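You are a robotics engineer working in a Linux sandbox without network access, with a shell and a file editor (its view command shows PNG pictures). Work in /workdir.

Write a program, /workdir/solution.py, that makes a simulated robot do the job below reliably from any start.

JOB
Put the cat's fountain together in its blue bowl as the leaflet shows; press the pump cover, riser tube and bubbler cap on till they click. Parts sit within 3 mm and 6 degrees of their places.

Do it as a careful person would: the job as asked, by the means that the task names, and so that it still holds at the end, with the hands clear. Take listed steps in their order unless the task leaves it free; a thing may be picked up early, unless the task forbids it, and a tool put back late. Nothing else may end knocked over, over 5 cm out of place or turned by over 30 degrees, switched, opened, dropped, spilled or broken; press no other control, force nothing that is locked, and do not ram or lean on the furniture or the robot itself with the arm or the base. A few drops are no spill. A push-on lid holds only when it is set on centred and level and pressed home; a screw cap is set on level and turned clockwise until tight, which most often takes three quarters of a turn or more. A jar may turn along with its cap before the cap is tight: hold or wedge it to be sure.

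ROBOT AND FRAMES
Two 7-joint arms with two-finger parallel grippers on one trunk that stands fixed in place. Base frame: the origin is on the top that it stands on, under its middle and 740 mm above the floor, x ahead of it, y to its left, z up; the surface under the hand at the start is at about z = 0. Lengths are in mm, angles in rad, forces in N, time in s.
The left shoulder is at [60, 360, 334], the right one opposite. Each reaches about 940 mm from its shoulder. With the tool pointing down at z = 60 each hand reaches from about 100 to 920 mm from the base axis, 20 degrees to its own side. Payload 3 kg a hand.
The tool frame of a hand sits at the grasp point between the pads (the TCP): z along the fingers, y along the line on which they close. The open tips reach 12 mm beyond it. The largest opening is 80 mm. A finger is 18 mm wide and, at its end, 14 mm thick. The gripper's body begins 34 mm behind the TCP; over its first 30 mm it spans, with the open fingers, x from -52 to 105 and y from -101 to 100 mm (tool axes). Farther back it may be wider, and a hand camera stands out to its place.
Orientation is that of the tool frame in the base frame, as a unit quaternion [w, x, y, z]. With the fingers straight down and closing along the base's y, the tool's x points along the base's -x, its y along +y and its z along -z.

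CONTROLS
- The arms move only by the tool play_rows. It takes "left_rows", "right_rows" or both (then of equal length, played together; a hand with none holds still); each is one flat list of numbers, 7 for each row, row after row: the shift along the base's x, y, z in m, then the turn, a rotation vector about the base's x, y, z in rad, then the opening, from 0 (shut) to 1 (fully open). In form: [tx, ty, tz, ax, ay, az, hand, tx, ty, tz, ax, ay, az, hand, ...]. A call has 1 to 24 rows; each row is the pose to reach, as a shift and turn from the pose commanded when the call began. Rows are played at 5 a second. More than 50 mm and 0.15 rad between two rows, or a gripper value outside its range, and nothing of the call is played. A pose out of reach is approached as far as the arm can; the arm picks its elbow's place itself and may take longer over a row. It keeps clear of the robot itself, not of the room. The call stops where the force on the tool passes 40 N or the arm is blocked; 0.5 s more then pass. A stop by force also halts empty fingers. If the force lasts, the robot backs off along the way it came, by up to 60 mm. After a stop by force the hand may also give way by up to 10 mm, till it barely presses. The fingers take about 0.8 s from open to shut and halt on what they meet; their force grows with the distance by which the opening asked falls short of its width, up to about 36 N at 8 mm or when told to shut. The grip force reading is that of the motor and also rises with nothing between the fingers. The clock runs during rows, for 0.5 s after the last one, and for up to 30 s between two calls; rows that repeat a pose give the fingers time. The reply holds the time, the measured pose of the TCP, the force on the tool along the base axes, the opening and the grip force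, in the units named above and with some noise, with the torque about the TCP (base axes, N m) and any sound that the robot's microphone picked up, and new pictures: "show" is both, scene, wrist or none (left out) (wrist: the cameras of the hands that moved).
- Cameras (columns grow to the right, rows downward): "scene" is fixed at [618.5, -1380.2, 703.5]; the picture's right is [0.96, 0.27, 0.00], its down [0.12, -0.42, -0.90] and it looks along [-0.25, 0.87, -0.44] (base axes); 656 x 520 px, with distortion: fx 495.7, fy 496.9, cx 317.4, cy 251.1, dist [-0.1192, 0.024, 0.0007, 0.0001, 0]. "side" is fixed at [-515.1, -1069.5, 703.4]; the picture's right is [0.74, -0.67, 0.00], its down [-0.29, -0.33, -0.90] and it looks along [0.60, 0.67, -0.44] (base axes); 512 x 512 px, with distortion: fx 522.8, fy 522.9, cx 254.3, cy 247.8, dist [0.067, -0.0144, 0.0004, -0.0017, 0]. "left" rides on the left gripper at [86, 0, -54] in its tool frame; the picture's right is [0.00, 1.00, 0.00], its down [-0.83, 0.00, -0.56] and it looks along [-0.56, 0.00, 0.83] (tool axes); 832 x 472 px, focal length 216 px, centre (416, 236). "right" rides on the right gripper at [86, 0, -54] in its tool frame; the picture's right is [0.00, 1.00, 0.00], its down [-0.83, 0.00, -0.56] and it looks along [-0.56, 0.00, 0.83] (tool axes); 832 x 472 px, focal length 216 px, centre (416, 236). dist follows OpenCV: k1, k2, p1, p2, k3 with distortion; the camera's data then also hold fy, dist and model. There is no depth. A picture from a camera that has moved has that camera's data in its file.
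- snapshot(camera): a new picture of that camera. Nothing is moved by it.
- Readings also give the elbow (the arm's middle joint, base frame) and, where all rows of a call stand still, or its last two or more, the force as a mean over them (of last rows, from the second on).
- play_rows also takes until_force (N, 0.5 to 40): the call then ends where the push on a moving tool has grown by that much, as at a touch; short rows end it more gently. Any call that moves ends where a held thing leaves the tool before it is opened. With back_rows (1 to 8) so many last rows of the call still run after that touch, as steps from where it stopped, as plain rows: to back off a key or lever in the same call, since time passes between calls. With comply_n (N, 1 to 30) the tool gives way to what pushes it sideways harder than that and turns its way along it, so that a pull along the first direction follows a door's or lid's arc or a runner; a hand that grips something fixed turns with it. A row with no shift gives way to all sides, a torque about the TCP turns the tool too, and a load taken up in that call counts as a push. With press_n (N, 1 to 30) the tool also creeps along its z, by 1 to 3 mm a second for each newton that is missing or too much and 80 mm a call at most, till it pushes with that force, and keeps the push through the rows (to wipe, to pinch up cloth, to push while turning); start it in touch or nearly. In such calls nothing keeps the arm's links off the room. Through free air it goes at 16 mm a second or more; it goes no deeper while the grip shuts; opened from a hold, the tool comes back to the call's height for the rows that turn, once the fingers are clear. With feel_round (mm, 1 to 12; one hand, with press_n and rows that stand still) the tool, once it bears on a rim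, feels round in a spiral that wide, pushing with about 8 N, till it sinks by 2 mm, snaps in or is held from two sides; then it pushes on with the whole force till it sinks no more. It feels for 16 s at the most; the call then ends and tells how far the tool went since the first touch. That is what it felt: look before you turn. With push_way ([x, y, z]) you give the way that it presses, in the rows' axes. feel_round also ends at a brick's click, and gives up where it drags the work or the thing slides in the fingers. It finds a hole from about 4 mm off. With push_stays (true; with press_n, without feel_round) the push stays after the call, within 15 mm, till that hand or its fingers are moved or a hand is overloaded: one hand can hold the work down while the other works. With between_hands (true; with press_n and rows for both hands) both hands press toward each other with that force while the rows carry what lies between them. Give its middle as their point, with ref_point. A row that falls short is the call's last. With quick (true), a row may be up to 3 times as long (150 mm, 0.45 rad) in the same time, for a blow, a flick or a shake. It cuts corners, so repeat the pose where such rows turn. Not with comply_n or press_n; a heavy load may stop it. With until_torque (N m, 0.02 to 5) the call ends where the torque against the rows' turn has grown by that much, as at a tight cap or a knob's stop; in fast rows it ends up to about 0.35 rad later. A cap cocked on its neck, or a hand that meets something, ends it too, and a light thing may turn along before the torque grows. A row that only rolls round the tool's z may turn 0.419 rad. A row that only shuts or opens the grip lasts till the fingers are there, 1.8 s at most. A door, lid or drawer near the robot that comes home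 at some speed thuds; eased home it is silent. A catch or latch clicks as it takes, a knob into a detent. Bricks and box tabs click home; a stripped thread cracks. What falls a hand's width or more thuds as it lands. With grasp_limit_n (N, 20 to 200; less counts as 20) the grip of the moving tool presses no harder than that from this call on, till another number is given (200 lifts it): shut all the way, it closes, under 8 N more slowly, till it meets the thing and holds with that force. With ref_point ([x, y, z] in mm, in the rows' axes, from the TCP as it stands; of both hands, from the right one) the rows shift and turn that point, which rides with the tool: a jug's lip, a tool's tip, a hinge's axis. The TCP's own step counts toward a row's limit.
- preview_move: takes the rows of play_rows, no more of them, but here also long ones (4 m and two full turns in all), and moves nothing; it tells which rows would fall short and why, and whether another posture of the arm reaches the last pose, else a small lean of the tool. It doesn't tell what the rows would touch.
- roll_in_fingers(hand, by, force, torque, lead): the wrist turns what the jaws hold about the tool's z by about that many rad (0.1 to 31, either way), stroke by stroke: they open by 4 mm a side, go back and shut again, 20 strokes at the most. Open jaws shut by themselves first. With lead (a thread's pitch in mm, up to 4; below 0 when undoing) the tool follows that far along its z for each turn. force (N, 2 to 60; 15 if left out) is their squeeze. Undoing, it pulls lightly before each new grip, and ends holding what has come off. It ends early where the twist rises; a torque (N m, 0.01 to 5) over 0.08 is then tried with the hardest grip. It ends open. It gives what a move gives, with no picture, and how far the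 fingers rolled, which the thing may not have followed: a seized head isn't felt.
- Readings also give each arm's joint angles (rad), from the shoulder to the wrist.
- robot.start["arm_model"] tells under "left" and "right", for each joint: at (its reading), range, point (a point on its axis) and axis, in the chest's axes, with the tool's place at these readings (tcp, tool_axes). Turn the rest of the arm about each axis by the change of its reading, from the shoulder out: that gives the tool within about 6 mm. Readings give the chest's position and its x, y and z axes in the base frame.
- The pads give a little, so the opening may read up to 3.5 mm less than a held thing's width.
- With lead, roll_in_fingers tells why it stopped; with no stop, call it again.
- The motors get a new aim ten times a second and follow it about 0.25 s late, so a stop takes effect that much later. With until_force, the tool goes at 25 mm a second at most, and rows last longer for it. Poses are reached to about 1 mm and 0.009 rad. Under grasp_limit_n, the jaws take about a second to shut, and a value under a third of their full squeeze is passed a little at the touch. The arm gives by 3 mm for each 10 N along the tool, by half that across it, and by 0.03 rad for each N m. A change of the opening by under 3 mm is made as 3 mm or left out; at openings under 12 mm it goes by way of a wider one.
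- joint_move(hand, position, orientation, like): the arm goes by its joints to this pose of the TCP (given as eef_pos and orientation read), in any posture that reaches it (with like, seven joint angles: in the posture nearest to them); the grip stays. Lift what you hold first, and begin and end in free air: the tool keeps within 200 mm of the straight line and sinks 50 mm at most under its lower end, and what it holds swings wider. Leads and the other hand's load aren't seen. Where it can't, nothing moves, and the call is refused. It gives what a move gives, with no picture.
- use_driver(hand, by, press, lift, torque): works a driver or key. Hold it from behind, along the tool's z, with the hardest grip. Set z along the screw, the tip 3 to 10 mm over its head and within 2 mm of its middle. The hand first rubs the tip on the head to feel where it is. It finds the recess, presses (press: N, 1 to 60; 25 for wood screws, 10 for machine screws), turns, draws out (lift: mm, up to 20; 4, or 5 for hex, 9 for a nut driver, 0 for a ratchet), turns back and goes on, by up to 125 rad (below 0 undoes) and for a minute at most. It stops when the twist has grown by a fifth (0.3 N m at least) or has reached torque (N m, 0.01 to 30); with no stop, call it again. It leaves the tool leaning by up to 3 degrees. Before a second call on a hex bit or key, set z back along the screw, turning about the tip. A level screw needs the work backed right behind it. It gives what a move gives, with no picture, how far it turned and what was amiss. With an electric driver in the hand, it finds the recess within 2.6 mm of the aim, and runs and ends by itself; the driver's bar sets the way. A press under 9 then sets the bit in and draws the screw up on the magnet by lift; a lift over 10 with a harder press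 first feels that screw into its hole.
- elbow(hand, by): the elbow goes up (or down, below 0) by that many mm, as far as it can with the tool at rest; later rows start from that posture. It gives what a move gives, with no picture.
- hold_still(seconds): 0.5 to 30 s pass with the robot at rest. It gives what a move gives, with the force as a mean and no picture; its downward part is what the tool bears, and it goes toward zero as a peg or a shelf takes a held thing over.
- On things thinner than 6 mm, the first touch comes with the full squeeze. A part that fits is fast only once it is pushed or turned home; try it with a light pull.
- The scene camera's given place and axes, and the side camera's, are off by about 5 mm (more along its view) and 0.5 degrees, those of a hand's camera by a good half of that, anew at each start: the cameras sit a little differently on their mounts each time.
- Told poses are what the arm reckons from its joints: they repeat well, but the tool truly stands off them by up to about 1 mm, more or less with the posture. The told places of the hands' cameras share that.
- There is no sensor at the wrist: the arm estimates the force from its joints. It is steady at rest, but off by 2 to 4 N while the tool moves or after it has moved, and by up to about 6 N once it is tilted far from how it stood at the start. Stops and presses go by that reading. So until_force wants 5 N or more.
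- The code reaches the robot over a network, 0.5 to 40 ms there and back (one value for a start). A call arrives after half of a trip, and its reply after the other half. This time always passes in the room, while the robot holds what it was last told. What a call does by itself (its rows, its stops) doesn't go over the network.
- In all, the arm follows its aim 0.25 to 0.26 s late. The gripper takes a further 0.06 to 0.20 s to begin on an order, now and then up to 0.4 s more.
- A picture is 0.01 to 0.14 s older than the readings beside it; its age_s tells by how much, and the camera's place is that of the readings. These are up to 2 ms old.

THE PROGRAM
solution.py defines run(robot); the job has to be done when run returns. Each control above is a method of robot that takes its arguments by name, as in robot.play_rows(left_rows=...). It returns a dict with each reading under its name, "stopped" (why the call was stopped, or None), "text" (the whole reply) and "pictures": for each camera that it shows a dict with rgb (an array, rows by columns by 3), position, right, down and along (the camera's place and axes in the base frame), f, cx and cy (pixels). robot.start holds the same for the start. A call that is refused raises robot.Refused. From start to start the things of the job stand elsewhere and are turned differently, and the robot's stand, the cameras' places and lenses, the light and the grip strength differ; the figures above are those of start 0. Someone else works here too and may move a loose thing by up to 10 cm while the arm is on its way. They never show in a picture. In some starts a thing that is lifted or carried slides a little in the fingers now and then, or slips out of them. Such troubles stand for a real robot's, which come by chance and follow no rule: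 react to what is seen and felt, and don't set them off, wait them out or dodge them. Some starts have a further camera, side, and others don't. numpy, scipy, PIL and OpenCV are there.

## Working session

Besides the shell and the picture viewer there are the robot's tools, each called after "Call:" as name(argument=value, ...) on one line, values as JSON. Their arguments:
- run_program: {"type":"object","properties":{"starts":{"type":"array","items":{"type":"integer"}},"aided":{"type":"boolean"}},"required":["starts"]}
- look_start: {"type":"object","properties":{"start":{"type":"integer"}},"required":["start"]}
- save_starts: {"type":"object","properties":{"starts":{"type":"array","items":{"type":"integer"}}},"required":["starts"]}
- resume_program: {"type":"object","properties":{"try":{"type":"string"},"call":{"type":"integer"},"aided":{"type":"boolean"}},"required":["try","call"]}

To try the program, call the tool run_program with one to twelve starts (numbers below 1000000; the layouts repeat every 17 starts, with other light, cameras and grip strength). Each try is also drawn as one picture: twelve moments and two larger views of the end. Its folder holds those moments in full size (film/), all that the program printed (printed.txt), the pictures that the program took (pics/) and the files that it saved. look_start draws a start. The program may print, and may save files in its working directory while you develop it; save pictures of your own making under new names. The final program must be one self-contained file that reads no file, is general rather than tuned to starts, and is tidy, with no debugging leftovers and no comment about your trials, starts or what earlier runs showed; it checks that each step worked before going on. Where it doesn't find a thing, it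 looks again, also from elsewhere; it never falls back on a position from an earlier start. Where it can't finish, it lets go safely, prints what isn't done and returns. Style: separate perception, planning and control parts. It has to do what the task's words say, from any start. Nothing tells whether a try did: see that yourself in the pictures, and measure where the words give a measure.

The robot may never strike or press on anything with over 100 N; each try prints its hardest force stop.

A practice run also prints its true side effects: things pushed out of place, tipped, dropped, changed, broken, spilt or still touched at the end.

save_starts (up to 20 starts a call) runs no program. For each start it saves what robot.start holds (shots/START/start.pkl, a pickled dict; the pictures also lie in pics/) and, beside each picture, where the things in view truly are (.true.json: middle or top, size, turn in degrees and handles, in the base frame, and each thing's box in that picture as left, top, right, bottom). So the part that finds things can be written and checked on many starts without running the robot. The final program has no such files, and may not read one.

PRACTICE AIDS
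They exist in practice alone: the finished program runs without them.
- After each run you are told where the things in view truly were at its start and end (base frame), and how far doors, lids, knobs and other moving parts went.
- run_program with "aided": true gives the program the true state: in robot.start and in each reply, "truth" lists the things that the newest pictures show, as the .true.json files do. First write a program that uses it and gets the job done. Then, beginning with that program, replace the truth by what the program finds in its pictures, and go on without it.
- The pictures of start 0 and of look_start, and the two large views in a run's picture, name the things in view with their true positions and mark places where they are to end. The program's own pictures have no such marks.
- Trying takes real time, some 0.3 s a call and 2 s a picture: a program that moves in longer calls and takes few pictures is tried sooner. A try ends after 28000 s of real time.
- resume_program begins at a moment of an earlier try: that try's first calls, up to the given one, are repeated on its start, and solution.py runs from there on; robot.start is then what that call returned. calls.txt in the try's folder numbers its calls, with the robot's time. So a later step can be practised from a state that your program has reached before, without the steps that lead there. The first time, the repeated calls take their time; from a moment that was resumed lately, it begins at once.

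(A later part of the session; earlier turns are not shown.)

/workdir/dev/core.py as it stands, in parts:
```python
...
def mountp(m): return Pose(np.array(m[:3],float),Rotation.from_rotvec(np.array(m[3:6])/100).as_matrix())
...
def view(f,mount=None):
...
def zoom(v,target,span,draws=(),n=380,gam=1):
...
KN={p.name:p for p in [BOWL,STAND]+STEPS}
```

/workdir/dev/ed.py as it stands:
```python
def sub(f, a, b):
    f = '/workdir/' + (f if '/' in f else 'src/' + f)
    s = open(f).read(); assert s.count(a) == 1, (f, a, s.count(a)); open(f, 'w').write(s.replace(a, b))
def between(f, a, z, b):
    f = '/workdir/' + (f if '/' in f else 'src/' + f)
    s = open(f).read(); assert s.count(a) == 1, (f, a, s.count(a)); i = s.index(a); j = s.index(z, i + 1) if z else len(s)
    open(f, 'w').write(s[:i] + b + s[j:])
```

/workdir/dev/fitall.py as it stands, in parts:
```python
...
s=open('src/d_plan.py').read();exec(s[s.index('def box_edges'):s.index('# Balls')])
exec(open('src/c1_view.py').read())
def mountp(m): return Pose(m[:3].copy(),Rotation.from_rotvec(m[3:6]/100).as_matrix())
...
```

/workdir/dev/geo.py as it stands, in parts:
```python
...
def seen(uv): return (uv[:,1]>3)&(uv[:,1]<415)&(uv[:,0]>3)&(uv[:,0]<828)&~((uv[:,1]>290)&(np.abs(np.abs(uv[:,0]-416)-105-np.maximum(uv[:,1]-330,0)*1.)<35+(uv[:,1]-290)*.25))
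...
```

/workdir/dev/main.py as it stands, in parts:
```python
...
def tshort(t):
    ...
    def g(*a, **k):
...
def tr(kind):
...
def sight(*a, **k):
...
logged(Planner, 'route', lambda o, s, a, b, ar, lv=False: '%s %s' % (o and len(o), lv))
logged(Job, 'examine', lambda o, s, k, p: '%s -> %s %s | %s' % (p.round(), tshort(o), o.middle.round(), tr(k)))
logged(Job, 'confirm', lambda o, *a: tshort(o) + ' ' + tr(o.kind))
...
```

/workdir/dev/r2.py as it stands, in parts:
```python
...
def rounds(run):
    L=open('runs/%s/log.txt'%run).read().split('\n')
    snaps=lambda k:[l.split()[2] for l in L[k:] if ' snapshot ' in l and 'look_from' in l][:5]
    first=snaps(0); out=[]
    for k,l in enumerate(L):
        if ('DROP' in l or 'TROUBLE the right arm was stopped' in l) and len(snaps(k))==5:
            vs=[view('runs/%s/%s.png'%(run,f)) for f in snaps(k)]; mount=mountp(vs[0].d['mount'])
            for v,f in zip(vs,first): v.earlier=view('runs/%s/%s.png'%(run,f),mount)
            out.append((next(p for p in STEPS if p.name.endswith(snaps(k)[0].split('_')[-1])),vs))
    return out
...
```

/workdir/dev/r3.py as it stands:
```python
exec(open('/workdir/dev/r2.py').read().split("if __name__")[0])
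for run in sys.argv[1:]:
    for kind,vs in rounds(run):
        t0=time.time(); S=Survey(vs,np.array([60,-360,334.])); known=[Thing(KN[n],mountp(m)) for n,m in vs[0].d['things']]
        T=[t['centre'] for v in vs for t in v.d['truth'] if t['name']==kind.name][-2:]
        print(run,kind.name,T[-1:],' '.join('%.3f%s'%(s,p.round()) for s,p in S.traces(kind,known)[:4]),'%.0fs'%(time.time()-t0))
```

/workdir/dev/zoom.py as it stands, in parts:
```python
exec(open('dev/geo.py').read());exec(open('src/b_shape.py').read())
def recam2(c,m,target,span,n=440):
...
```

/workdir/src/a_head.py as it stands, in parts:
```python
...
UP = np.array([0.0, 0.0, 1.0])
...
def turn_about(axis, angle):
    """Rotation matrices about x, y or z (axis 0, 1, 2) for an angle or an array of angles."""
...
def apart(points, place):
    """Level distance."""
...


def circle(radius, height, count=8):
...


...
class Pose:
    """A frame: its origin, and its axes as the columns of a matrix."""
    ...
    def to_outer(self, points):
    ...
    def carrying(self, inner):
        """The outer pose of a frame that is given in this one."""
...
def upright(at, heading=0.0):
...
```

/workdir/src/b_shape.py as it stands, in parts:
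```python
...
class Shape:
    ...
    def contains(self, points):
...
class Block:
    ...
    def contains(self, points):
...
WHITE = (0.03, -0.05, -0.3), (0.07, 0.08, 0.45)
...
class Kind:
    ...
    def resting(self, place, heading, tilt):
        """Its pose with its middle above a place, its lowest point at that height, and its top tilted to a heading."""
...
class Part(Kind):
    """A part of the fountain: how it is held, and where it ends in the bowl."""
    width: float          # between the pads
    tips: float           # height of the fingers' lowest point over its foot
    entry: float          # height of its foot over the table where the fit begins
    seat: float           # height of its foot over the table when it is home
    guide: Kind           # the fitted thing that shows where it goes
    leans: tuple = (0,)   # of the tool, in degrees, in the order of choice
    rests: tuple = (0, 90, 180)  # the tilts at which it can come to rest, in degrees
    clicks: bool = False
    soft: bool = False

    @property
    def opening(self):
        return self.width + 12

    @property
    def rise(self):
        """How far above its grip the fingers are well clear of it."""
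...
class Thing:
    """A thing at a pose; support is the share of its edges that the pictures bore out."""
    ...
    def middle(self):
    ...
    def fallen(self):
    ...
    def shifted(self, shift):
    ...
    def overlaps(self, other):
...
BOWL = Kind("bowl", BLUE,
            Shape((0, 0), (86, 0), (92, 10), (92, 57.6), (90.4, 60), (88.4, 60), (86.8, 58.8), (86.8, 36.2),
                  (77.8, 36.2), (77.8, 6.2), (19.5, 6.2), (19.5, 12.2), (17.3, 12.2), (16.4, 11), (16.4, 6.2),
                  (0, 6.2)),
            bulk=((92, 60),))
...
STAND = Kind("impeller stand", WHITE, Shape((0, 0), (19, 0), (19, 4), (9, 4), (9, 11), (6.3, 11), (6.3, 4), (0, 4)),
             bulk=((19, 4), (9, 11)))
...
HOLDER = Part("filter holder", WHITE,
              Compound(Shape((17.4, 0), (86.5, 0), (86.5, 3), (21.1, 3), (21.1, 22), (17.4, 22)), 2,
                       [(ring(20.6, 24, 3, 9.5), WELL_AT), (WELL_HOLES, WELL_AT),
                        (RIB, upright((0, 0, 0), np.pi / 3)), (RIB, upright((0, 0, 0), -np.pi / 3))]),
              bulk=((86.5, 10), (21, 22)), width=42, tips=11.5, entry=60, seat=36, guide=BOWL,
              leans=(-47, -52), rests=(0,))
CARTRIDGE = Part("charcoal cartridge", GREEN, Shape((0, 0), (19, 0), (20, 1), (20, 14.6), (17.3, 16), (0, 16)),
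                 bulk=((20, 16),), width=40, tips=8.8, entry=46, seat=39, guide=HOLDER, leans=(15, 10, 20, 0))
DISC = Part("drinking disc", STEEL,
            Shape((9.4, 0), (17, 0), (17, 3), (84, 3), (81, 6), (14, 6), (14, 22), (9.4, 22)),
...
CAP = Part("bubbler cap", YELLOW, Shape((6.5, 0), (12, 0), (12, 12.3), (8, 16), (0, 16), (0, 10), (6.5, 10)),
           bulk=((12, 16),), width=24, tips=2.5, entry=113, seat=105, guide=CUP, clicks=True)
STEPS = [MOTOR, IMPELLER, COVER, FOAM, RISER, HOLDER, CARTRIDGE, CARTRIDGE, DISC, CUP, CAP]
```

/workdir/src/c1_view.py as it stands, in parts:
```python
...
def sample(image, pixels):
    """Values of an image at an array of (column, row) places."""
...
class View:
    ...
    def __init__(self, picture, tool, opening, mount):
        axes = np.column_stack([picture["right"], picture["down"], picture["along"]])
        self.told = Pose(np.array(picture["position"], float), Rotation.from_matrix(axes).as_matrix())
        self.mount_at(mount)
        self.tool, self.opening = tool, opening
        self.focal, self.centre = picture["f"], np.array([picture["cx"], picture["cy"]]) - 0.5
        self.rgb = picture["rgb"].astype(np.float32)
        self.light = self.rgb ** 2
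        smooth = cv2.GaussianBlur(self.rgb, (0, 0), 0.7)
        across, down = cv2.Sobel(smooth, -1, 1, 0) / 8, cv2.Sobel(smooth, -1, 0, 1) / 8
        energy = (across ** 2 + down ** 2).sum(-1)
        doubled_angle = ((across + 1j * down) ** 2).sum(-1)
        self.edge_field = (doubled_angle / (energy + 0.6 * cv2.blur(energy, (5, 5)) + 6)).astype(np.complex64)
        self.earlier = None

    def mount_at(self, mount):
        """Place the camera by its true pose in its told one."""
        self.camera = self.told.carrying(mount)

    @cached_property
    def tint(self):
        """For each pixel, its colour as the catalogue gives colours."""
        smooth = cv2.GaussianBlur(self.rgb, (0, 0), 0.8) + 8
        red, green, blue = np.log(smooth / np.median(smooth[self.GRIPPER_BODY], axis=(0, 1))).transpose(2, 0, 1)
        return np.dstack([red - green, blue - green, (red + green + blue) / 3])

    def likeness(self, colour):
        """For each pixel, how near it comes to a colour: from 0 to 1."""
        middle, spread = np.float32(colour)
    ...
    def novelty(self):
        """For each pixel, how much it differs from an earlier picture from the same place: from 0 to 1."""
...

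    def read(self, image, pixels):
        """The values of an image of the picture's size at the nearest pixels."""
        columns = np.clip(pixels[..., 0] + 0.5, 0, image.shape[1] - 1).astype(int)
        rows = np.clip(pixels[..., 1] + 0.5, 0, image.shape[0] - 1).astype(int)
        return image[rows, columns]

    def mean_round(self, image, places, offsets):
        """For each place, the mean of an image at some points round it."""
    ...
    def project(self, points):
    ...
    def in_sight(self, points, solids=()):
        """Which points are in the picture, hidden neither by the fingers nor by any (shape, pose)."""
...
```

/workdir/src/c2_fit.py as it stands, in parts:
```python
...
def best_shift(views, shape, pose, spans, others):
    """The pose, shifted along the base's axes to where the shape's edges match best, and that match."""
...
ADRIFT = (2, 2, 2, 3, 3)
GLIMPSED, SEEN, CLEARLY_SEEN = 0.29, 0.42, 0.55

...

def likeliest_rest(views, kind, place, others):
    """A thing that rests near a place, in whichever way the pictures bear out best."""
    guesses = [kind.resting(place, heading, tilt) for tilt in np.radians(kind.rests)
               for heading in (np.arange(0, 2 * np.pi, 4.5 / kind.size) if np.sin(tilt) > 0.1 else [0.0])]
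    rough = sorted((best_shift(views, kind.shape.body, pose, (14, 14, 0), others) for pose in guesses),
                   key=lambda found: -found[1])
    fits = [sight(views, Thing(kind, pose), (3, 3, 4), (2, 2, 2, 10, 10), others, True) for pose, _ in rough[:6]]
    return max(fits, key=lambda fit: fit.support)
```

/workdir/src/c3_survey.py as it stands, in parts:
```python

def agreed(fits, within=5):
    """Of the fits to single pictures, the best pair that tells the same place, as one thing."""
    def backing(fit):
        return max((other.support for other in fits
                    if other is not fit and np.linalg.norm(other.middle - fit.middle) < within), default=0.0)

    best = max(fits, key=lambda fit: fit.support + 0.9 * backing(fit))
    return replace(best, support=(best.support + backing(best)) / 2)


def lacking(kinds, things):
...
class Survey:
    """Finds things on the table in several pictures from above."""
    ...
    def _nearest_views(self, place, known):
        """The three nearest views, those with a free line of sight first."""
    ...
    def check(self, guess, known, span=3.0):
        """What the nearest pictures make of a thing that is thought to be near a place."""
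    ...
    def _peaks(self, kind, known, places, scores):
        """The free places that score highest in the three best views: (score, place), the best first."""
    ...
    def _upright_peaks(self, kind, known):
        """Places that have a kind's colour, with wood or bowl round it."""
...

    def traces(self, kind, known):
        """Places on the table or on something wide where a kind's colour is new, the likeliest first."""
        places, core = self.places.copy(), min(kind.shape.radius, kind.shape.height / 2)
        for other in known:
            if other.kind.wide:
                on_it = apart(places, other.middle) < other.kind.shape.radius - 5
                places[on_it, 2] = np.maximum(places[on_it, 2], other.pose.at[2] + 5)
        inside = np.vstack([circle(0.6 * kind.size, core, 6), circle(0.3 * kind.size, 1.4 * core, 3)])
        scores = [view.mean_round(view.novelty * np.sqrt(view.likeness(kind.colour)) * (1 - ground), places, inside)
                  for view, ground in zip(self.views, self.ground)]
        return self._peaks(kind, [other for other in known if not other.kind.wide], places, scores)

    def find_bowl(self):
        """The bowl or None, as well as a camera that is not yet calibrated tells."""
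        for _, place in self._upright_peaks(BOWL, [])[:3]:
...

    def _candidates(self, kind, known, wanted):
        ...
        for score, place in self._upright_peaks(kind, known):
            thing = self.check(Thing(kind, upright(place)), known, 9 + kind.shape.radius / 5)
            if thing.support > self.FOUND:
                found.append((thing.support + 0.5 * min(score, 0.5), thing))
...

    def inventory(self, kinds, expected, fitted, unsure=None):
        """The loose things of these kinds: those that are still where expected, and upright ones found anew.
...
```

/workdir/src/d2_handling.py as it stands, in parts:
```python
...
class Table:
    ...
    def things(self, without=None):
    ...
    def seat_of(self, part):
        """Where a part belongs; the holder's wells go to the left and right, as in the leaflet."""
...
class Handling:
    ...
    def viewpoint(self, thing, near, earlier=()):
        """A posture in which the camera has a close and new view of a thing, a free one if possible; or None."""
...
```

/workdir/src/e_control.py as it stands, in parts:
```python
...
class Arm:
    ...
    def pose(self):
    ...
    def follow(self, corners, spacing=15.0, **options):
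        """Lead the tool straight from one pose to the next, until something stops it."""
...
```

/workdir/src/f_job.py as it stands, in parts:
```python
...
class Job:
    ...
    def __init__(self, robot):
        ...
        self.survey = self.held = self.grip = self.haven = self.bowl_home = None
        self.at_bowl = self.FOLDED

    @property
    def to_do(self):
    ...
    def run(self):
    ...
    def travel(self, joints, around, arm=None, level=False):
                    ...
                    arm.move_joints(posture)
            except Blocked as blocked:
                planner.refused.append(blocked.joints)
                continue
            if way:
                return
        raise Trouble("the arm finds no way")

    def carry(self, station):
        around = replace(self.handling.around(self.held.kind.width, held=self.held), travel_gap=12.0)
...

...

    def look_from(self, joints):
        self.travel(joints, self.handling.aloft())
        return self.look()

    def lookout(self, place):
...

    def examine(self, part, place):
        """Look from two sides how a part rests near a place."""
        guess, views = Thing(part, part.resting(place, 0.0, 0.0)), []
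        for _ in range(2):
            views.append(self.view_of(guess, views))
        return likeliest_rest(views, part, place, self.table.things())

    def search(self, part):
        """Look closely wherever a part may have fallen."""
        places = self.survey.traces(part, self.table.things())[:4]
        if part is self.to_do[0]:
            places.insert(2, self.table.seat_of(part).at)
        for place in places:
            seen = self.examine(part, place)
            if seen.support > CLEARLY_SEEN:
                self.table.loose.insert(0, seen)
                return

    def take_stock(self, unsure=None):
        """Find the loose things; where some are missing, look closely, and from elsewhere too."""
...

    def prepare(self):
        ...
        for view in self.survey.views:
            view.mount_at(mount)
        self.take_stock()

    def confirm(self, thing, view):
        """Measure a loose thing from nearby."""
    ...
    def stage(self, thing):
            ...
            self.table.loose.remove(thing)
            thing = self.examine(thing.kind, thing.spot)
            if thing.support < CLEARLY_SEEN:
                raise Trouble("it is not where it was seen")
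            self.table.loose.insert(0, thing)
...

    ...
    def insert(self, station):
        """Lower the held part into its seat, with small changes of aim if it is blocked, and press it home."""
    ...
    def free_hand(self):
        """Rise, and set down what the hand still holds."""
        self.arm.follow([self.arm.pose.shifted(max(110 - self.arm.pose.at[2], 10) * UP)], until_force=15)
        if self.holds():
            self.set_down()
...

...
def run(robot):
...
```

View /workdir/pics/a.png

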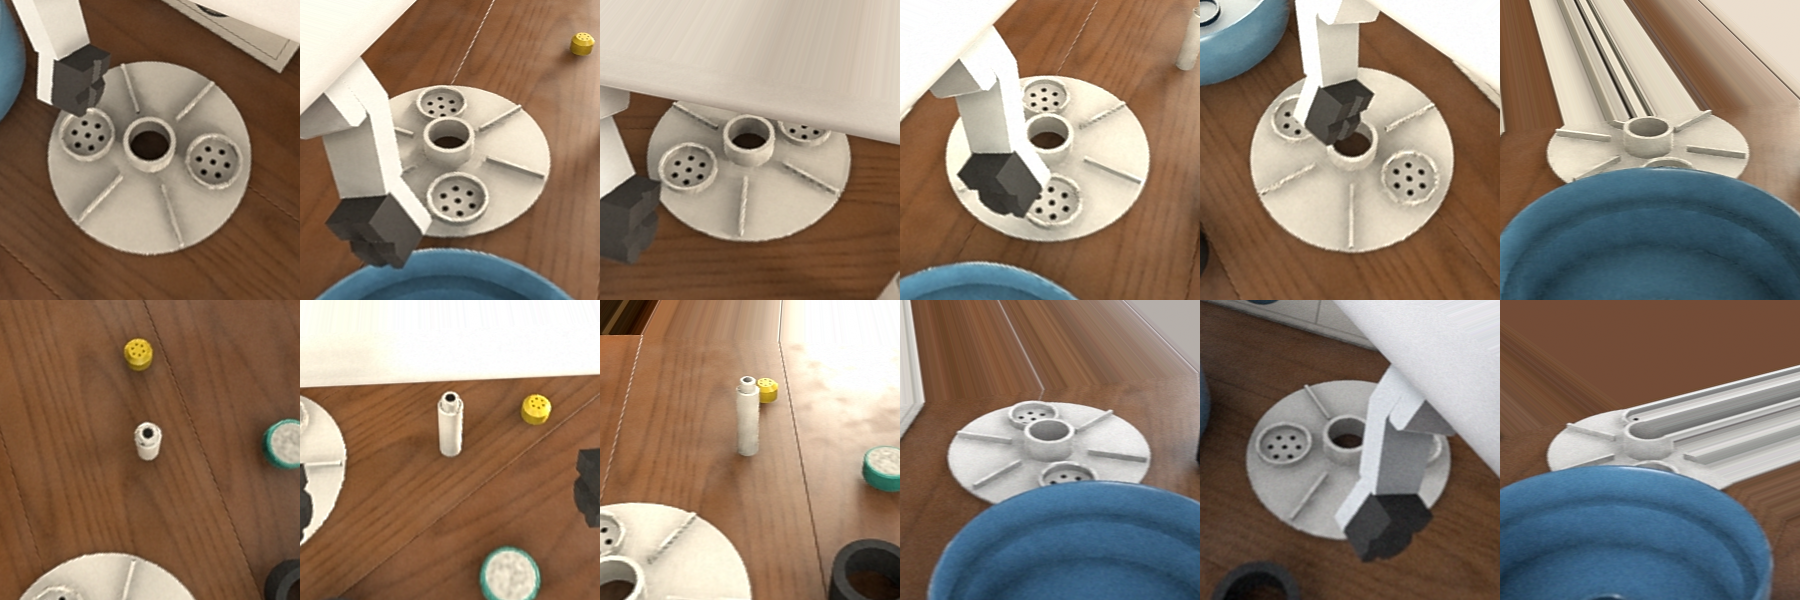

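```bash
cd /workdir && cat > dev/s1.py <<'E'
exec(open('/workdir/dev/core.py').read())
import re
from multiprocessing import Pool
def one(run):
    L=open(run+'/log.txt').read().split('\n')
    sn=[l.split()[2] for l in L if ' snapshot ' in l]
    if len(sn)<11: return
    later=view('%s/%s.png'%(run,sn[9])); mount=mountp(later.d['mount'])
    V=[view('%s/%s.png'%(run,f),mount) for f in sn[:5]]
    m=re.search(r'bowl \[([^]]*)\]',[l for l in L if 'calibrate' in l][0]); bowl=Thing(BOWL,upright(np.array(m[1].split(),float)))
    t=time.time(); S=Survey(V,np.array([60,-360,334.])); W=[STAND,*STEPS]; F=S.inventory(W,[],[bowl])
    T=[t for v in V for t in (v.d['truth'] or []) if 'size' in t]
    err=max([min([apart(f.pose.at,np.array(t['centre'])) for t in T if t['name']==f.kind.name] or [0]) for f in F])
    return '%s %.0fs err %.1f miss %s low %s'%(run[5:],time.time()-t,err,[k.name for k in lacking(W,F)],[(f.kind.name.split()[-1],round(f.support,2)) for f in sorted(F,key=lambda f:f.support)[:3]])
if __name__=='__main__':
    runs=[r for p in sys.argv[1:] for r in sorted(glob.glob('runs/'+p+'*'))]
    with Pool(2) as P:
        for o in P.imap(one,runs):
            if o: print(o,flush=True)
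E
OMP_NUM_THREADS=1 OPENBLAS_NUM_THREADS=1 python3 dev/s1.py 021 022 024
```

```text
021_start1 5s err 2.6 miss [] low [('holder', 0.77), ('motor', 0.78), ('cover', 0.81)]
021_start12 19s err 1.9 miss [] low [('cartridge', 0.52), ('cartridge', 0.58), ('impeller', 0.59)]
021_start14 5s err 2.1 miss [] low [('impeller', 0.71), ('motor', 0.71), ('cover', 0.72)]
021_start16 17s err 1.9 miss ['filter holder'] low [('motor', 0.73), ('stand', 0.74), ('impeller', 0.75)]
021_start3 5s err 3.0 miss [] low [('motor', 0.7), ('impeller', 0.71), ('cartridge', 0.72)]
021_start4 5s err 2.6 miss [] low [('motor', 0.71), ('stand', 0.74), ('cover', 0.75)]
022_start10 5s err 2.2 miss [] low [('cover', 0.72), ('motor', 0.75), ('stand', 0.75)]
022_start11 5s err 1.7 miss [] low [('cover', 0.72), ('motor', 0.74), ('impeller', 0.77)]
022_start13 5s err 1.9 miss [] low [('stand', 0.71), ('impeller', 0.74), ('cover', 0.76)]
022_start14 5s err 2.0 miss [] low [('stand', 0.69), ('impeller', 0.7), ('cover', 0.72)]
022_start15 5s err 1.3 miss [] low [('impeller', 0.72), ('motor', 0.74), ('holder', 0.75)]
022_start2 5s err 1.4 miss [] low [('impeller', 0.66), ('motor', 0.66), ('stand', 0.71)]
022_start4 5s err 2.7 miss [] low [('motor', 0.67), ('impeller', 0.74), ('stand', 0.75)]
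022_start5 5s err 1.4 miss [] low [('motor', 0.74), ('stand', 0.76), ('impeller', 0.76)]
022_start7 5s err 5.2 miss [] low [('impeller', 0.69), ('cover', 0.72), ('stand', 0.73)]
022_start8 5s err 2.4 miss [] low [('motor', 0.69), ('cover', 0.75), ('impeller', 0.76)]
024_start0 5s err 1.5 miss [] low [('motor', 0.71), ('stand', 0.75), ('cover', 0.76)]
024_start10 5s err 1.1 miss ['bubbler cap'] low [('cover', 0.71), ('stand', 0.72), ('motor', 0.75)]
024_start13 5s err 2.8 miss [] low [('impeller', 0.67), ('cover', 0.73), ('stand', 0.74)]
024_start2 5s err 2.2 miss [] low [('motor', 0.68), ('stand', 0.69), ('cartridge', 0.75)]
024_start7 5s err 5.1 miss [] low [('stand', 0.73), ('cover', 0.74), ('motor', 0.75)]
024_start8 5s err 2.3 miss [] low [('motor', 0.7), ('cover', 0.74), ('impeller', 0.74)]
```

```bash
cd /workdir && python3 - <<'E'
exec(open('dev/ed.py').read())
sub('c3_survey.py','''            thing = self.check(Thing(kind, upright(place)), known, 9 + kind.shape.radius / 5)
''','''            thing = self.check(Thing(kind, upright(place)), known, 9 + kind.shape.radius / 3)
            if GLIMPSED < thing.support < self.SURE:
                thing = max(thing, self.check(thing, known), key=lambda fit: fit.support)
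''')
E
cat > /tmp/s2.py <<'E'
exec(open('/workdir/dev/s1.py').read().split('def one')[0])
ims=[]
for run,kind in (('runs/024_start10',CAP),('runs/021_start12',CARTRIDGE),('runs/021_start16',HOLDER),('runs/022_start7',HOLDER)):
    L=open(run+'/log.txt').read().split('\n'); sn=[l.split()[2] for l in L if ' snapshot ' in l]
    mount=mountp(view('%s/%s.png'%(run,sn[9])).d['mount']); V=[view('%s/%s.png'%(run,f),mount) for f in sn[:5]]
    m=re.search(r'bowl \[([^]]*)\]',[l for l in L if 'calibrate' in l][0]); known=[Thing(BOWL,upright(np.array(m[1].split(),float)))]
    T=[np.array(t['centre'])*(1,1,0) for v in V for t in v.d['truth'] if t['name']==kind.name][0]; S=Survey(V,np.array([60,-360,334.]))
    print(run,kind.name,T,[round(float(s[np.unravel_index(apart(S.places,T).argmin(),s.shape)]),2) for s in S.seen],S.leaflet_x)
    for s,p in S._upright_peaks(kind,known)[:3]:
        fits=[sight([v],Thing(kind,upright(p)),(9+kind.shape.radius/3,)*2+(0,),(2,2,0,0,0),known,True) for v in S._nearest_views(p,known)] if apart(p,T)<60 else []
        print('   %.2f'%s,p,[(f.pose.at[:2].round().tolist(),round(f.support,2)) for f in fits])
    ims+=[zoom(v,T,60+kind.shape.radius*2.4,n=300) for v in S._nearest_views(T,known)]
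put(ims,6)
E
python3 /tmp/s2.py; grep -m3 -e inventory -e examine runs/024_start10/log.txt | cut -c1-600
```

```text
runs/024_start10 bubbler cap [ 349. -796.    0.] [0.0, 1.0, 1.0, 0.0, 0.0] 508.36885688038535
   0.36 [218.37  87.79   0.  ] []
   0.34 [ 348.37 -792.21    0.  ] [([348.0, -795.0], 0.78), ([362.0, -778.0], 0.31), ([349.0, -796.0], 0.0)]
   0.31 [248.37  87.79   0.  ] []
runs/021_start12 charcoal cartridge [ 143. -654.    0.] [1.0, 1.0, 1.0, 1.0, 0.0] 509.0258474926243
   0.14 [ 174.03 -748.88    0.  ] []
   0.13 [ 144.03 -653.88    0.  ] [([143.0, -655.0], 0.52), ([144.0, -654.0], 0.56), ([144.0, -654.0], 0.6)]
runs/021_start16 filter holder [ 375. -560.    0.] [1.0, 0.0, 1.0, 1.0, 1.0] 509.89573632677275
   0.38 [ 344.9  -547.27    0.  ] [([376.0, -561.0], 0.73), ([376.0, -561.0], 0.74), ([377.0, -560.0], 0.84)]
   0.32 [ 364.9  -142.27    0.  ] []
   0.14 [ 169.9  -457.27    0.  ] []
runs/022_start7 filter holder [ 375. -560.    0.] [1.0, 0.0, 1.0, 1.0, 1.0] 512.743587794096
   0.43 [ 362.74 -557.26    0.  ] [([377.0, -562.0], 0.78), ([375.0, -563.0], 0.73), ([376.0, -563.0], 0.73)]
   0.25 [ 337.74 -132.26    0.  ] []
   0.16 [ 177.74 -452.26    0.  ] []
   # inventory disc [ 395.6 -140.2    0. ] tilt0.0 s0.82; holde [ 375.2 -559.2   -0. ] tilt0.0 s0.76; cup [ 151.5 -128.7    0. ] tilt0.0 s0.92; tube [ 339.2 -743.6   -0. ] tilt0.0 s0.88; sleev [ 202.2 -559.1   -0. ] tilt0.0 s0.84; stand [ 163.9 -477.9   -0. ] tilt0.0 s0.72; cover [ 238.9 -180.7   -0. ] tilt0.0 s0.71; motor [ 135.4 -253.     0. ] tilt0.0 s0.75; cartr [ 231.6 -726.5   -0. ] tilt0.0 s0.77; cartr [ 179.1 -628.8   -0. ] tilt0.0 s0.78; impel [ 164.2 -477.1    4. ] tilt0.0 s0.77 8s
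26 snapshot s026_examine_motor
29 snapshot s029_examine_motor
```

View /workdir/pics/a.png

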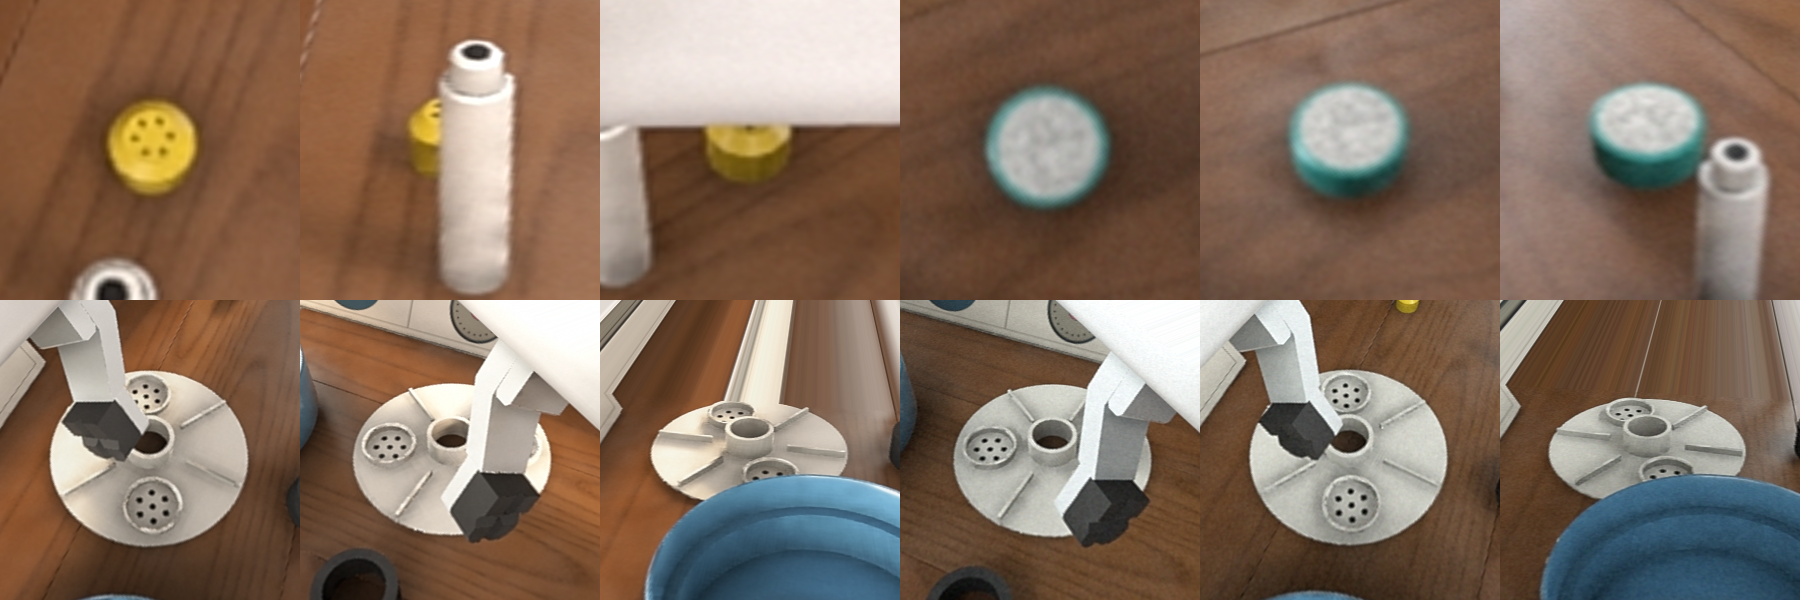

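```bash
cd /workdir && cat > dev/r4.py <<'E'
exec(open('/workdir/dev/core.py').read())
import re
from multiprocessing import Pool
def share(v,t,others):
    s=t.kind.shape; g=np.random.default_rng(0).uniform((-s.radius,-s.radius,0),(s.radius,s.radius,s.height),(1500,3)); P=t.pose.to_outer(g[s.body.contains(g)])
    ok=v.in_sight(P,[(o.kind.shape.body,o.pose) for o in others])
    return np.sqrt(v.read(v.likeness(t.kind.colour),v.project(P[ok]))).mean() if ok.any() else 0
def one(a):
    run,fs,l=a
    V=[view('%s/%s.png'%(run,f)) for f in fs]; m=re.search(r'examine \[([^]]*)\] -> (\w+)',l); kind=next(p for p in STEPS if p.name.split()[-1][:5]==m[2])
    others=[Thing(KN[n],mountp(x)) for n,x in V[0].d['things']]; place=np.array(m[1].split(),float)
    t=likeliest_rest(V,kind,place,others); T=[u for v in V for u in v.d['truth'] if u['name']==kind.name]
    d=min([np.linalg.norm(t.middle-u['centre']) for u in T] or [999])
    return '%s %s %s %s s%.2f tilt %.0f col %s  d%.0f T%s'%(run[14:],fs[0][:4],m[2],place,t.support,np.degrees(t.tilt),np.round([share(v,t,others) for v in V],2),d,T[0].get('tilt') if T else '')
if __name__=='__main__':
    jobs=[]
    for run in [r for p in sys.argv[1:] for r in sorted(glob.glob('runs/'+p+'*'))]:
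        sn=[];seen=set()
        for l in open(run+'/log.txt'):
            if ' snapshot ' in l: sn.append(l.split()[2])
            if '# examine' in l:
                m=re.search(r'examine \[([^]]*)\] -> (\w+)',l); key=(m[2],*np.round(np.array(m[1].split(),float)[:2]/25))
                if key not in seen and len(seen)<9: seen.add(key); jobs.append((run,sn[-2:],l))
    with Pool(2) as P:
        for o in P.imap(one,jobs): print(o,flush=True)
E
OMP_NUM_THREADS=1 OPENBLAS_NUM_THREADS=1 python3 dev/r4.py 024
```

```text
0 s047 motor [ 203. -241.    0.] s0.71 tilt 1 col [0.64 0.46]  d1 T0
10 s026 cap [ 348. -792.    0.] s0.79 tilt 1 col [0.23 0.76]  d2 T0
10 s071 motor [ 258. -258.    0.] s0.71 tilt 179 col [0.73 0.34]  d1 T180
10 s097 motor [ 268. -231.   -0.] s0.46 tilt 92 col [0.65 0.25]  d0 T92
10 s123 motor [ 213. -528.    0.] s0.23 tilt 88 col [0.5  0.45]  d317 T92
10 s127 motor [ 355. -347.    6.] s0.40 tilt 175 col [0. 0.]  d144 T92
10 s132 motor [ 188. -588.    0.] s0.22 tilt 93 col [0.03 0.1 ]  d368 T92
10 s140 motor [ 173. -813.    0.] s0.12 tilt 93 col [0.01 0.  ]  d573 T92
10 s182 motor [ 249. -198.    0.] s0.61 tilt 178 col [0.2  0.06]  d62 T92
10 s189 motor [ 238. -179.   -0.] s0.80 tilt 180 col [0.03 0.2 ]  d65 T92
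13 s166 tube [ 472. -588.    0.] s0.44 tilt 91 col [0.7  0.59]  d16 T90
13 s170 tube [ 217. -473.    0.] s0.30 tilt 92 col [0.27 0.2 ]  d235 T90
13 s178 tube [ 315. -347.   43.] s0.31 tilt 0 col [0.4 0.1]  d274 T90
13 s182 tube [ 302. -523.    0.] s0.34 tilt 86 col [0.88 0.21]  d140 T90
13 s188 tube [ 217. -503.    0.] s0.30 tilt 2 col [0.81 0.51]  d234 T90
13 s216 tube [ 473. -587.    0.] s0.37 tilt 90 col [0.3  0.19]  d24 T90
13 s225 tube [208.   8.   0.] s0.37 tilt 93 col [0.67 0.37]  d635 T90
13 s302 tube [214.  13.   0.] s0.51 tilt 91 col [0.75 0.33]  d634 T90
13 s357 tube [ 318. -513.    5.] s0.34 tilt 90 col [0.33 0.9 ]  d127 T90
2 s072 motor [ 259. -290.    0.] s0.57 tilt 0 col [0.67 0.69]  d0 T0
2 s159 cover [ 440. -269.    0.] s0.58 tilt 92 col [0.61 0.64]  d0 T90
2 s163 cover [ 436. -258.    0.] s0.55 tilt 91 col [0.63 0.47]  d0 T90
2 s232 sleev [ 205. -534.    0.] s0.63 tilt 0 col [0.89 0.76]  d1 T0
2 s276 sleev [ 215. -554.    0.] s0.61 tilt 0 col [0.79 0.75]  d1 T0
7 s198 tube [ 243. -706.    0.] s0.49 tilt 89 col [0.77 0.58]  d15 T90
7 s202 tube [ 303. -526.    0.] s0.38 tilt 92 col [0.89 0.31]  d217 T90
7 s208 tube [ 258. -761.    0.] s0.51 tilt 90 col [0.34 0.8 ]  d11 T90
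7 s215 tube [208.   9.   0.] s0.37 tilt 87 col [0.66 0.42]  d746 T90
7 s232 tube [ 247. -716.    0.] s0.61 tilt 91 col [0.85 0.83]  d4 T90
7 s261 sleev [ 368. -492.    5.] s0.39 tilt 1 col [0.17 0.16]  d95 T0
7 s265 sleev [ 358. -397.    5.] s0.37 tilt 90 col [0. 0.]  d69 T0
7 s271 sleev [ 312. -351.    6.] s0.30 tilt 90 col [0.1  0.04]  d89 T0
7 s279 sleev [ 448. -307.    0.] s0.25 tilt 89 col [0. 0.]  d162 T0
8 s066 motor [ 239. -246.    0.] s0.67 tilt 0 col [0.73 0.55]  d0 T0
8 s116 impel [209. -91.   0.] s0.41 tilt 76 col [0.34 0.29]  d999 T
8 s184 impel [ 174. -536.    0.] s0.61 tilt 179 col [0.5  0.65]  d111 T75
8 s188 impel [ 158. -528.   -4.] s0.53 tilt 177 col [0.44 0.66]  d109 T75
```

```bash
cd /workdir && python3 - <<'E'
exec(open('dev/ed.py').read())
between('c1_view.py','    @cached_property\n    def novelty(self):','    def read(self','''    def novelty(self, earlier_views):
        """For each pixel, how much it differs from an earlier picture from the same place, if any: from 0 to 1."""
        earlier = next((view for view in earlier_views if np.linalg.norm(view.camera.at - self.camera.at) < 8), None)
        if not earlier:
            return 0.0
        pixels = np.dstack(np.indices(self.rgb.shape[:2])[::-1])
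        rays = np.dstack([(pixels - self.centre) / self.focal, np.ones(pixels.shape[:2])])
        change = self.tint - sample(earlier.tint, earlier.project(self.camera.to_outer(rays * self.camera.at[2])))
        change -= np.median(change, axis=(0, 1))
        return 1 - np.exp(-((change / np.float32((0.15, 0.15, 0.2))) ** 2).sum(-1))

''')
sub('c1_view.py','''        self.earlier = None
''','')
between('c3_survey.py','    def traces(self, kind, known):','    def find_bowl','''    def traces(self, kind, known, earlier_views):
        """Places on the table or on something wide that have a kind's colour, above all if it is new there."""
        places, core = self.places.copy(), min(kind.shape.radius, kind.shape.height / 2)
        for other in known:
            if other.kind.wide:
                on_it = apart(places, other.middle) < other.kind.shape.radius - 5
                places[on_it, 2] = np.maximum(places[on_it, 2], other.pose.at[2] + 5)
        inside = np.vstack([circle(0.6 * kind.size, core, 6), circle(0.3 * kind.size, 1.4 * core, 3)])
        scores = [view.mean_round(kind.resemblance(view) * (0.15 + view.novelty(earlier_views)) * (1 - ground),
                                  places, inside) for view, ground in zip(self.views, self.ground)]
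        small = [other for other in known if not other.kind.wide]
        return [place for _, place in self._peaks(kind, small, places, scores)]

'''.replace('kind.resemblance(view)','resemblance(view, kind)'))
between('c2_fit.py','def likeliest_rest','def agreed','''def resemblance(view, part):
    """For each pixel, how well it may belong to a part: from 0 to 1."""
    return np.sqrt(np.max([view.likeness(colour) for colour in (part.colour, part.face or part.colour)], axis=0))


def shown(view, image, points, things):
    """The mean of an image at those points that no thing hides, or 0."""
    seen = view.in_sight(points, [(thing.kind.shape.body, thing.pose) for thing in things])
    return view.read(image, view.project(points[seen])).sum() / max(seen.sum(), 1)


def has_its_colour(view, thing, others):
    shape = thing.kind.shape.body
    points = np.vstack([circle(radius, z) for radius, z in (shape.corners + np.roll(shape.corners, 2, axis=0)) / 2])
    return shown(view, resemblance(view, thing.kind), thing.pose.to_outer(points), others) > 0.3


def right_way_round(views, thing):
    """A thing whose ends differ mainly in colour, end for end if the pictures have it so."""
    part = thing.kind
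    turned = replace(thing, pose=thing.pose.carrying(Pose(part.shape.height * UP, turn_about(0, np.pi))))
    face = circle(part.shape.radius / 2, part.shape.height + 1)

    def face_seen(way):
        points = way.pose.to_outer(face)
        return sum(shown(view, np.sqrt(view.likeness(part.face)) - 0.35, points, [way]) for view in views)

    return max(thing, turned, key=face_seen)


def likeliest_rest(views, part, place, others):
    """A part that rests near a place, in whichever way the pictures bear out best; or None."""
    guesses = [part.resting(place, heading, tilt) for tilt in np.radians(part.rests)
               for heading in (np.arange(0, 2 * np.pi, 4.5 / part.size) if np.sin(tilt) > 0.1 else [0.0])]
    span = 8 + min(part.size, 40) / 2
    rough = sorted((best_shift(views, part.shape.body, pose, (span, span, 0), others) for pose in guesses),
                   key=lambda found: -found[1])
    fits = [sight(views, Thing(part, pose), (3, 3, 5), (2, 2, 2, 10, 10), others, True) for pose, _ in rough[:8]]
    fits = [fit for fit in fits if fit.support > SEEN and any(has_its_colour(view, fit, others) for view in views)]
    best = max(fits, key=lambda fit: fit.support, default=None)
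    return right_way_round(views, best) if best and part.face else best


''')
sub('c2_fit.py','GLIMPSED, SEEN, CLEARLY_SEEN = 0.29, 0.42, 0.55','GLIMPSED, SEEN = 0.29, 0.42')
sub('b_shape.py','''    clicks: bool = False
''','''    face: tuple = None    # the colour of its top, where that tells which way is up
    clicks: bool = False
''')
sub('b_shape.py','''guide=HOLDER, leans=(15, 10, 20, 0))''','''guide=HOLDER,
                 leans=(15, 10, 20, 0), face=WHITE)''')
between('f_job.py','    def examine(self, part, place):','    def take_stock','''    def examine(self, part, place):
        """Look, from two sides if possible, how a part rests near a place; None if it is not there."""
        guess, views = Thing(part, part.resting(place, 0.0, 0.0)), []
        while len(views) < 2 and (joints := self.handling.viewpoint(guess, self.arm.joints, views)) is not None:
            views.append(self.look_from(joints))
        return views and likeliest_rest(views, part, place, self.table.things())

    def search(self, part):
        """Look closely wherever a part may have fallen."""
        places = self.survey.traces(part, self.table.things(), self.first_views)[:4]
        if part is self.to_do[0]:
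            places.insert(2, self.table.seat_of(part).at)
        for place in places:
            seen = self.examine(part, place)
            if seen and not any(seen.overlaps(other) for other in self.table.loose if not other.kind.wide):
                self.table.loose.insert(0, seen)
                return

''')
sub('f_job.py','''            thing = self.examine(thing.kind, thing.spot)
            if thing.support < CLEARLY_SEEN:
''','''            if not (thing := self.examine(thing.kind, thing.spot)):
''')
sub('f_job.py','''            view.mount_at(mount)
        self.take_stock()
''','''            view.mount_at(mount)
        self.take_stock()
        self.first_views = self.survey.views
''')
sub('f_job.py','''        self.at_bowl = self.FOLDED
''','''        self.at_bowl, self.first_views = self.FOLDED, []
''')
sub('f_job.py','''    def look_from(self, joints):
        self.travel''','''    def look_from(self, joints):
        if self.arm.pose.at[2] < 75:
            self.rise(90)
        self.travel''')
sub('f_job.py','''    def carry(self, station):''','''    def rise(self, height):
        self.arm.follow([self.arm.pose.shifted(max(height - self.arm.pose.at[2], 10) * UP)], until_force=15)

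    def carry(self, station):''')
sub('f_job.py','''        self.arm.follow([self.arm.pose.shifted(max(110 - self.arm.pose.at[2], 10) * UP)], until_force=15)
        if self.holds''','''        self.rise(110)
        if self.holds''')
sub('f_job.py','''            except Blocked as blocked:
                planner.refused.append(blocked.joints)
                continue
''','''            except Blocked as blocked:
                planner.refused.append(blocked.joints)
                if np.abs(blocked.joints - joints).max() < 0.15:
                    break
                continue
''')
sub('dev/main.py',"(p.round(), tshort(o), o.middle.round(), tr(k))","(p.round(), tshort(o), o and o.middle.round(), tr(k))")
sub('dev/r4.py',"""    t=likeliest_rest(V,kind,place,others); T""","""    t=likeliest_rest(V,kind,place,others)
    if not t: return
    T""")
sub('dev/r4.py',"print(o,flush=True)","o and print(o,flush=True)")
sub('dev/r2.py',"""            for v,f in zip(vs,first): v.earlier=view('runs/%s/%s.png'%(run,f),mount)
""","""            for v,f in zip(vs,first): v.earlier=view('runs/%s/%s.png'%(run,f),mount)
""")
sub('dev/r3.py',"' '.join('%.3f%s'%(s,p.round()) for s,p in S.traces(kind,known)[:4])","*[p.round() for p in S.traces(kind,known,[v.earlier for v in vs])[:4]]")
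E
export OMP_NUM_THREADS=1 OPENBLAS_NUM_THREADS=1; python3 dev/r3.py 024_start{0,2,7,8,10,13} 022_start11; time python3 dev/r4.py 024
```

```text
0 s047 motor [ 203. -241.    0.] s0.71 tilt 1 col [0.64 0.46]  d1 T0
10 s026 cap [ 348. -792.    0.] s0.79 tilt 1 col [0.23 0.76]  d2 T0
10 s071 motor [ 258. -258.    0.] s0.71 tilt 179 col [0.73 0.34]  d1 T180
10 s097 motor [ 268. -231.   -0.] s0.46 tilt 92 col [0.65 0.25]  d0 T92
10 s123 motor [ 213. -528.    0.] s0.23 tilt 88 col [0.5  0.45]  d317 T92
10 s127 motor [ 355. -347.    6.] s0.40 tilt 175 col [0. 0.]  d144 T92
10 s132 motor [ 188. -588.    0.] s0.22 tilt 93 col [0.03 0.1 ]  d368 T92
10 s140 motor [ 173. -813.    0.] s0.12 tilt 93 col [0.01 0.  ]  d573 T92
10 s182 motor [ 249. -198.    0.] s0.61 tilt 178 col [0.2  0.06]  d62 T92
10 s189 motor [ 238. -179.   -0.] s0.80 tilt 180 col [0.03 0.2 ]  d65 T92
13 s166 tube [ 472. -588.    0.] s0.44 tilt 91 col [0.7  0.59]  d16 T90
13 s170 tube [ 217. -473.    0.] s0.30 tilt 92 col [0.27 0.2 ]  d235 T90
13 s178 tube [ 315. -347.   43.] s0.31 tilt 0 col [0.4 0.1]  d274 T90
13 s182 tube [ 302. -523.    0.] s0.34 tilt 86 col [0.88 0.21]  d140 T90
13 s188 tube [ 217. -503.    0.] s0.30 tilt 2 col [0.81 0.51]  d234 T90
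13 s216 tube [ 473. -587.    0.] s0.37 tilt 90 col [0.3  0.19]  d24 T90
13 s225 tube [208.   8.   0.] s0.37 tilt 93 col [0.67 0.37]  d635 T90
13 s302 tube [214.  13.   0.] s0.51 tilt 91 col [0.75 0.33]  d634 T90
13 s357 tube [ 318. -513.    5.] s0.34 tilt 90 col [0.33 0.9 ]  d127 T90
2 s072 motor [ 259. -290.    0.] s0.57 tilt 0 col [0.67 0.69]  d0 T0
2 s159 cover [ 440. -269.    0.] s0.58 tilt 92 col [0.61 0.64]  d0 T90
2 s163 cover [ 436. -258.    0.] s0.55 tilt 91 col [0.63 0.47]  d0 T90
2 s232 sleev [ 205. -534.    0.] s0.63 tilt 0 col [0.89 0.76]  d1 T0
2 s276 sleev [ 215. -554.    0.] s0.61 tilt 0 col [0.79 0.75]  d1 T0
7 s198 tube [ 243. -706.    0.] s0.49 tilt 89 col [0.77 0.58]  d15 T90
7 s202 tube [ 303. -526.    0.] s0.38 tilt 92 col [0.89 0.31]  d217 T90
7 s208 tube [ 258. -761.    0.] s0.51 tilt 90 col [0.34 0.8 ]  d11 T90
7 s215 tube [208.   9.   0.] s0.37 tilt 87 col [0.66 0.42]  d746 T90
7 s232 tube [ 247. -716.    0.] s0.61 tilt 91 col [0.85 0.83]  d4 T90
7 s261 sleev [ 368. -492.    5.] s0.39 tilt 1 col [0.17 0.16]  d95 T0
7 s265 sleev [ 358. -397.    5.] s0.37 tilt 90 col [0. 0.]  d69 T0
7 s271 sleev [ 312. -351.    6.] s0.30 tilt 90 col [0.1  0.04]  d89 T0
7 s279 sleev [ 448. -307.    0.] s0.25 tilt 89 col [0. 0.]  d162 T0
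8 s066 motor [ 239. -246.    0.] s0.67 tilt 0 col [0.73 0.55]  d0 T0
8 s116 impel [209. -91.   0.] s0.41 tilt 76 col [0.34 0.29]  d999 T
8 s184 impel [ 174. -536.    0.] s0.61 tilt 179 col [0.5  0.65]  d111 T75
8 s188 impel [ 158. -528.   -4.] s0.53 tilt 177 col [0.44 0.66]  d109 T75Traceback (most recent call last):
  File "<stdin>", line 30, in <module>
  File "<string>", line 6, in between
ValueError: substring not found
Traceback (most recent call last):
  File "/workdir/dev/r3.py", line 6, in <module>
    print(run,kind.name,T[-1:],' '.join('%.3f%s'%(s,p.round()) for s,p in S.traces(kind,known)[:4]),'%.0fs'%(time.time()-t0))
                                                                          ~~~~~~~~^^^^^^^^^^^^
TypeError: Survey.traces() missing 1 required positional argument: 'earlier_views'

real	0m11.336s
user	0m21.346s
sys	0m0.299s
```

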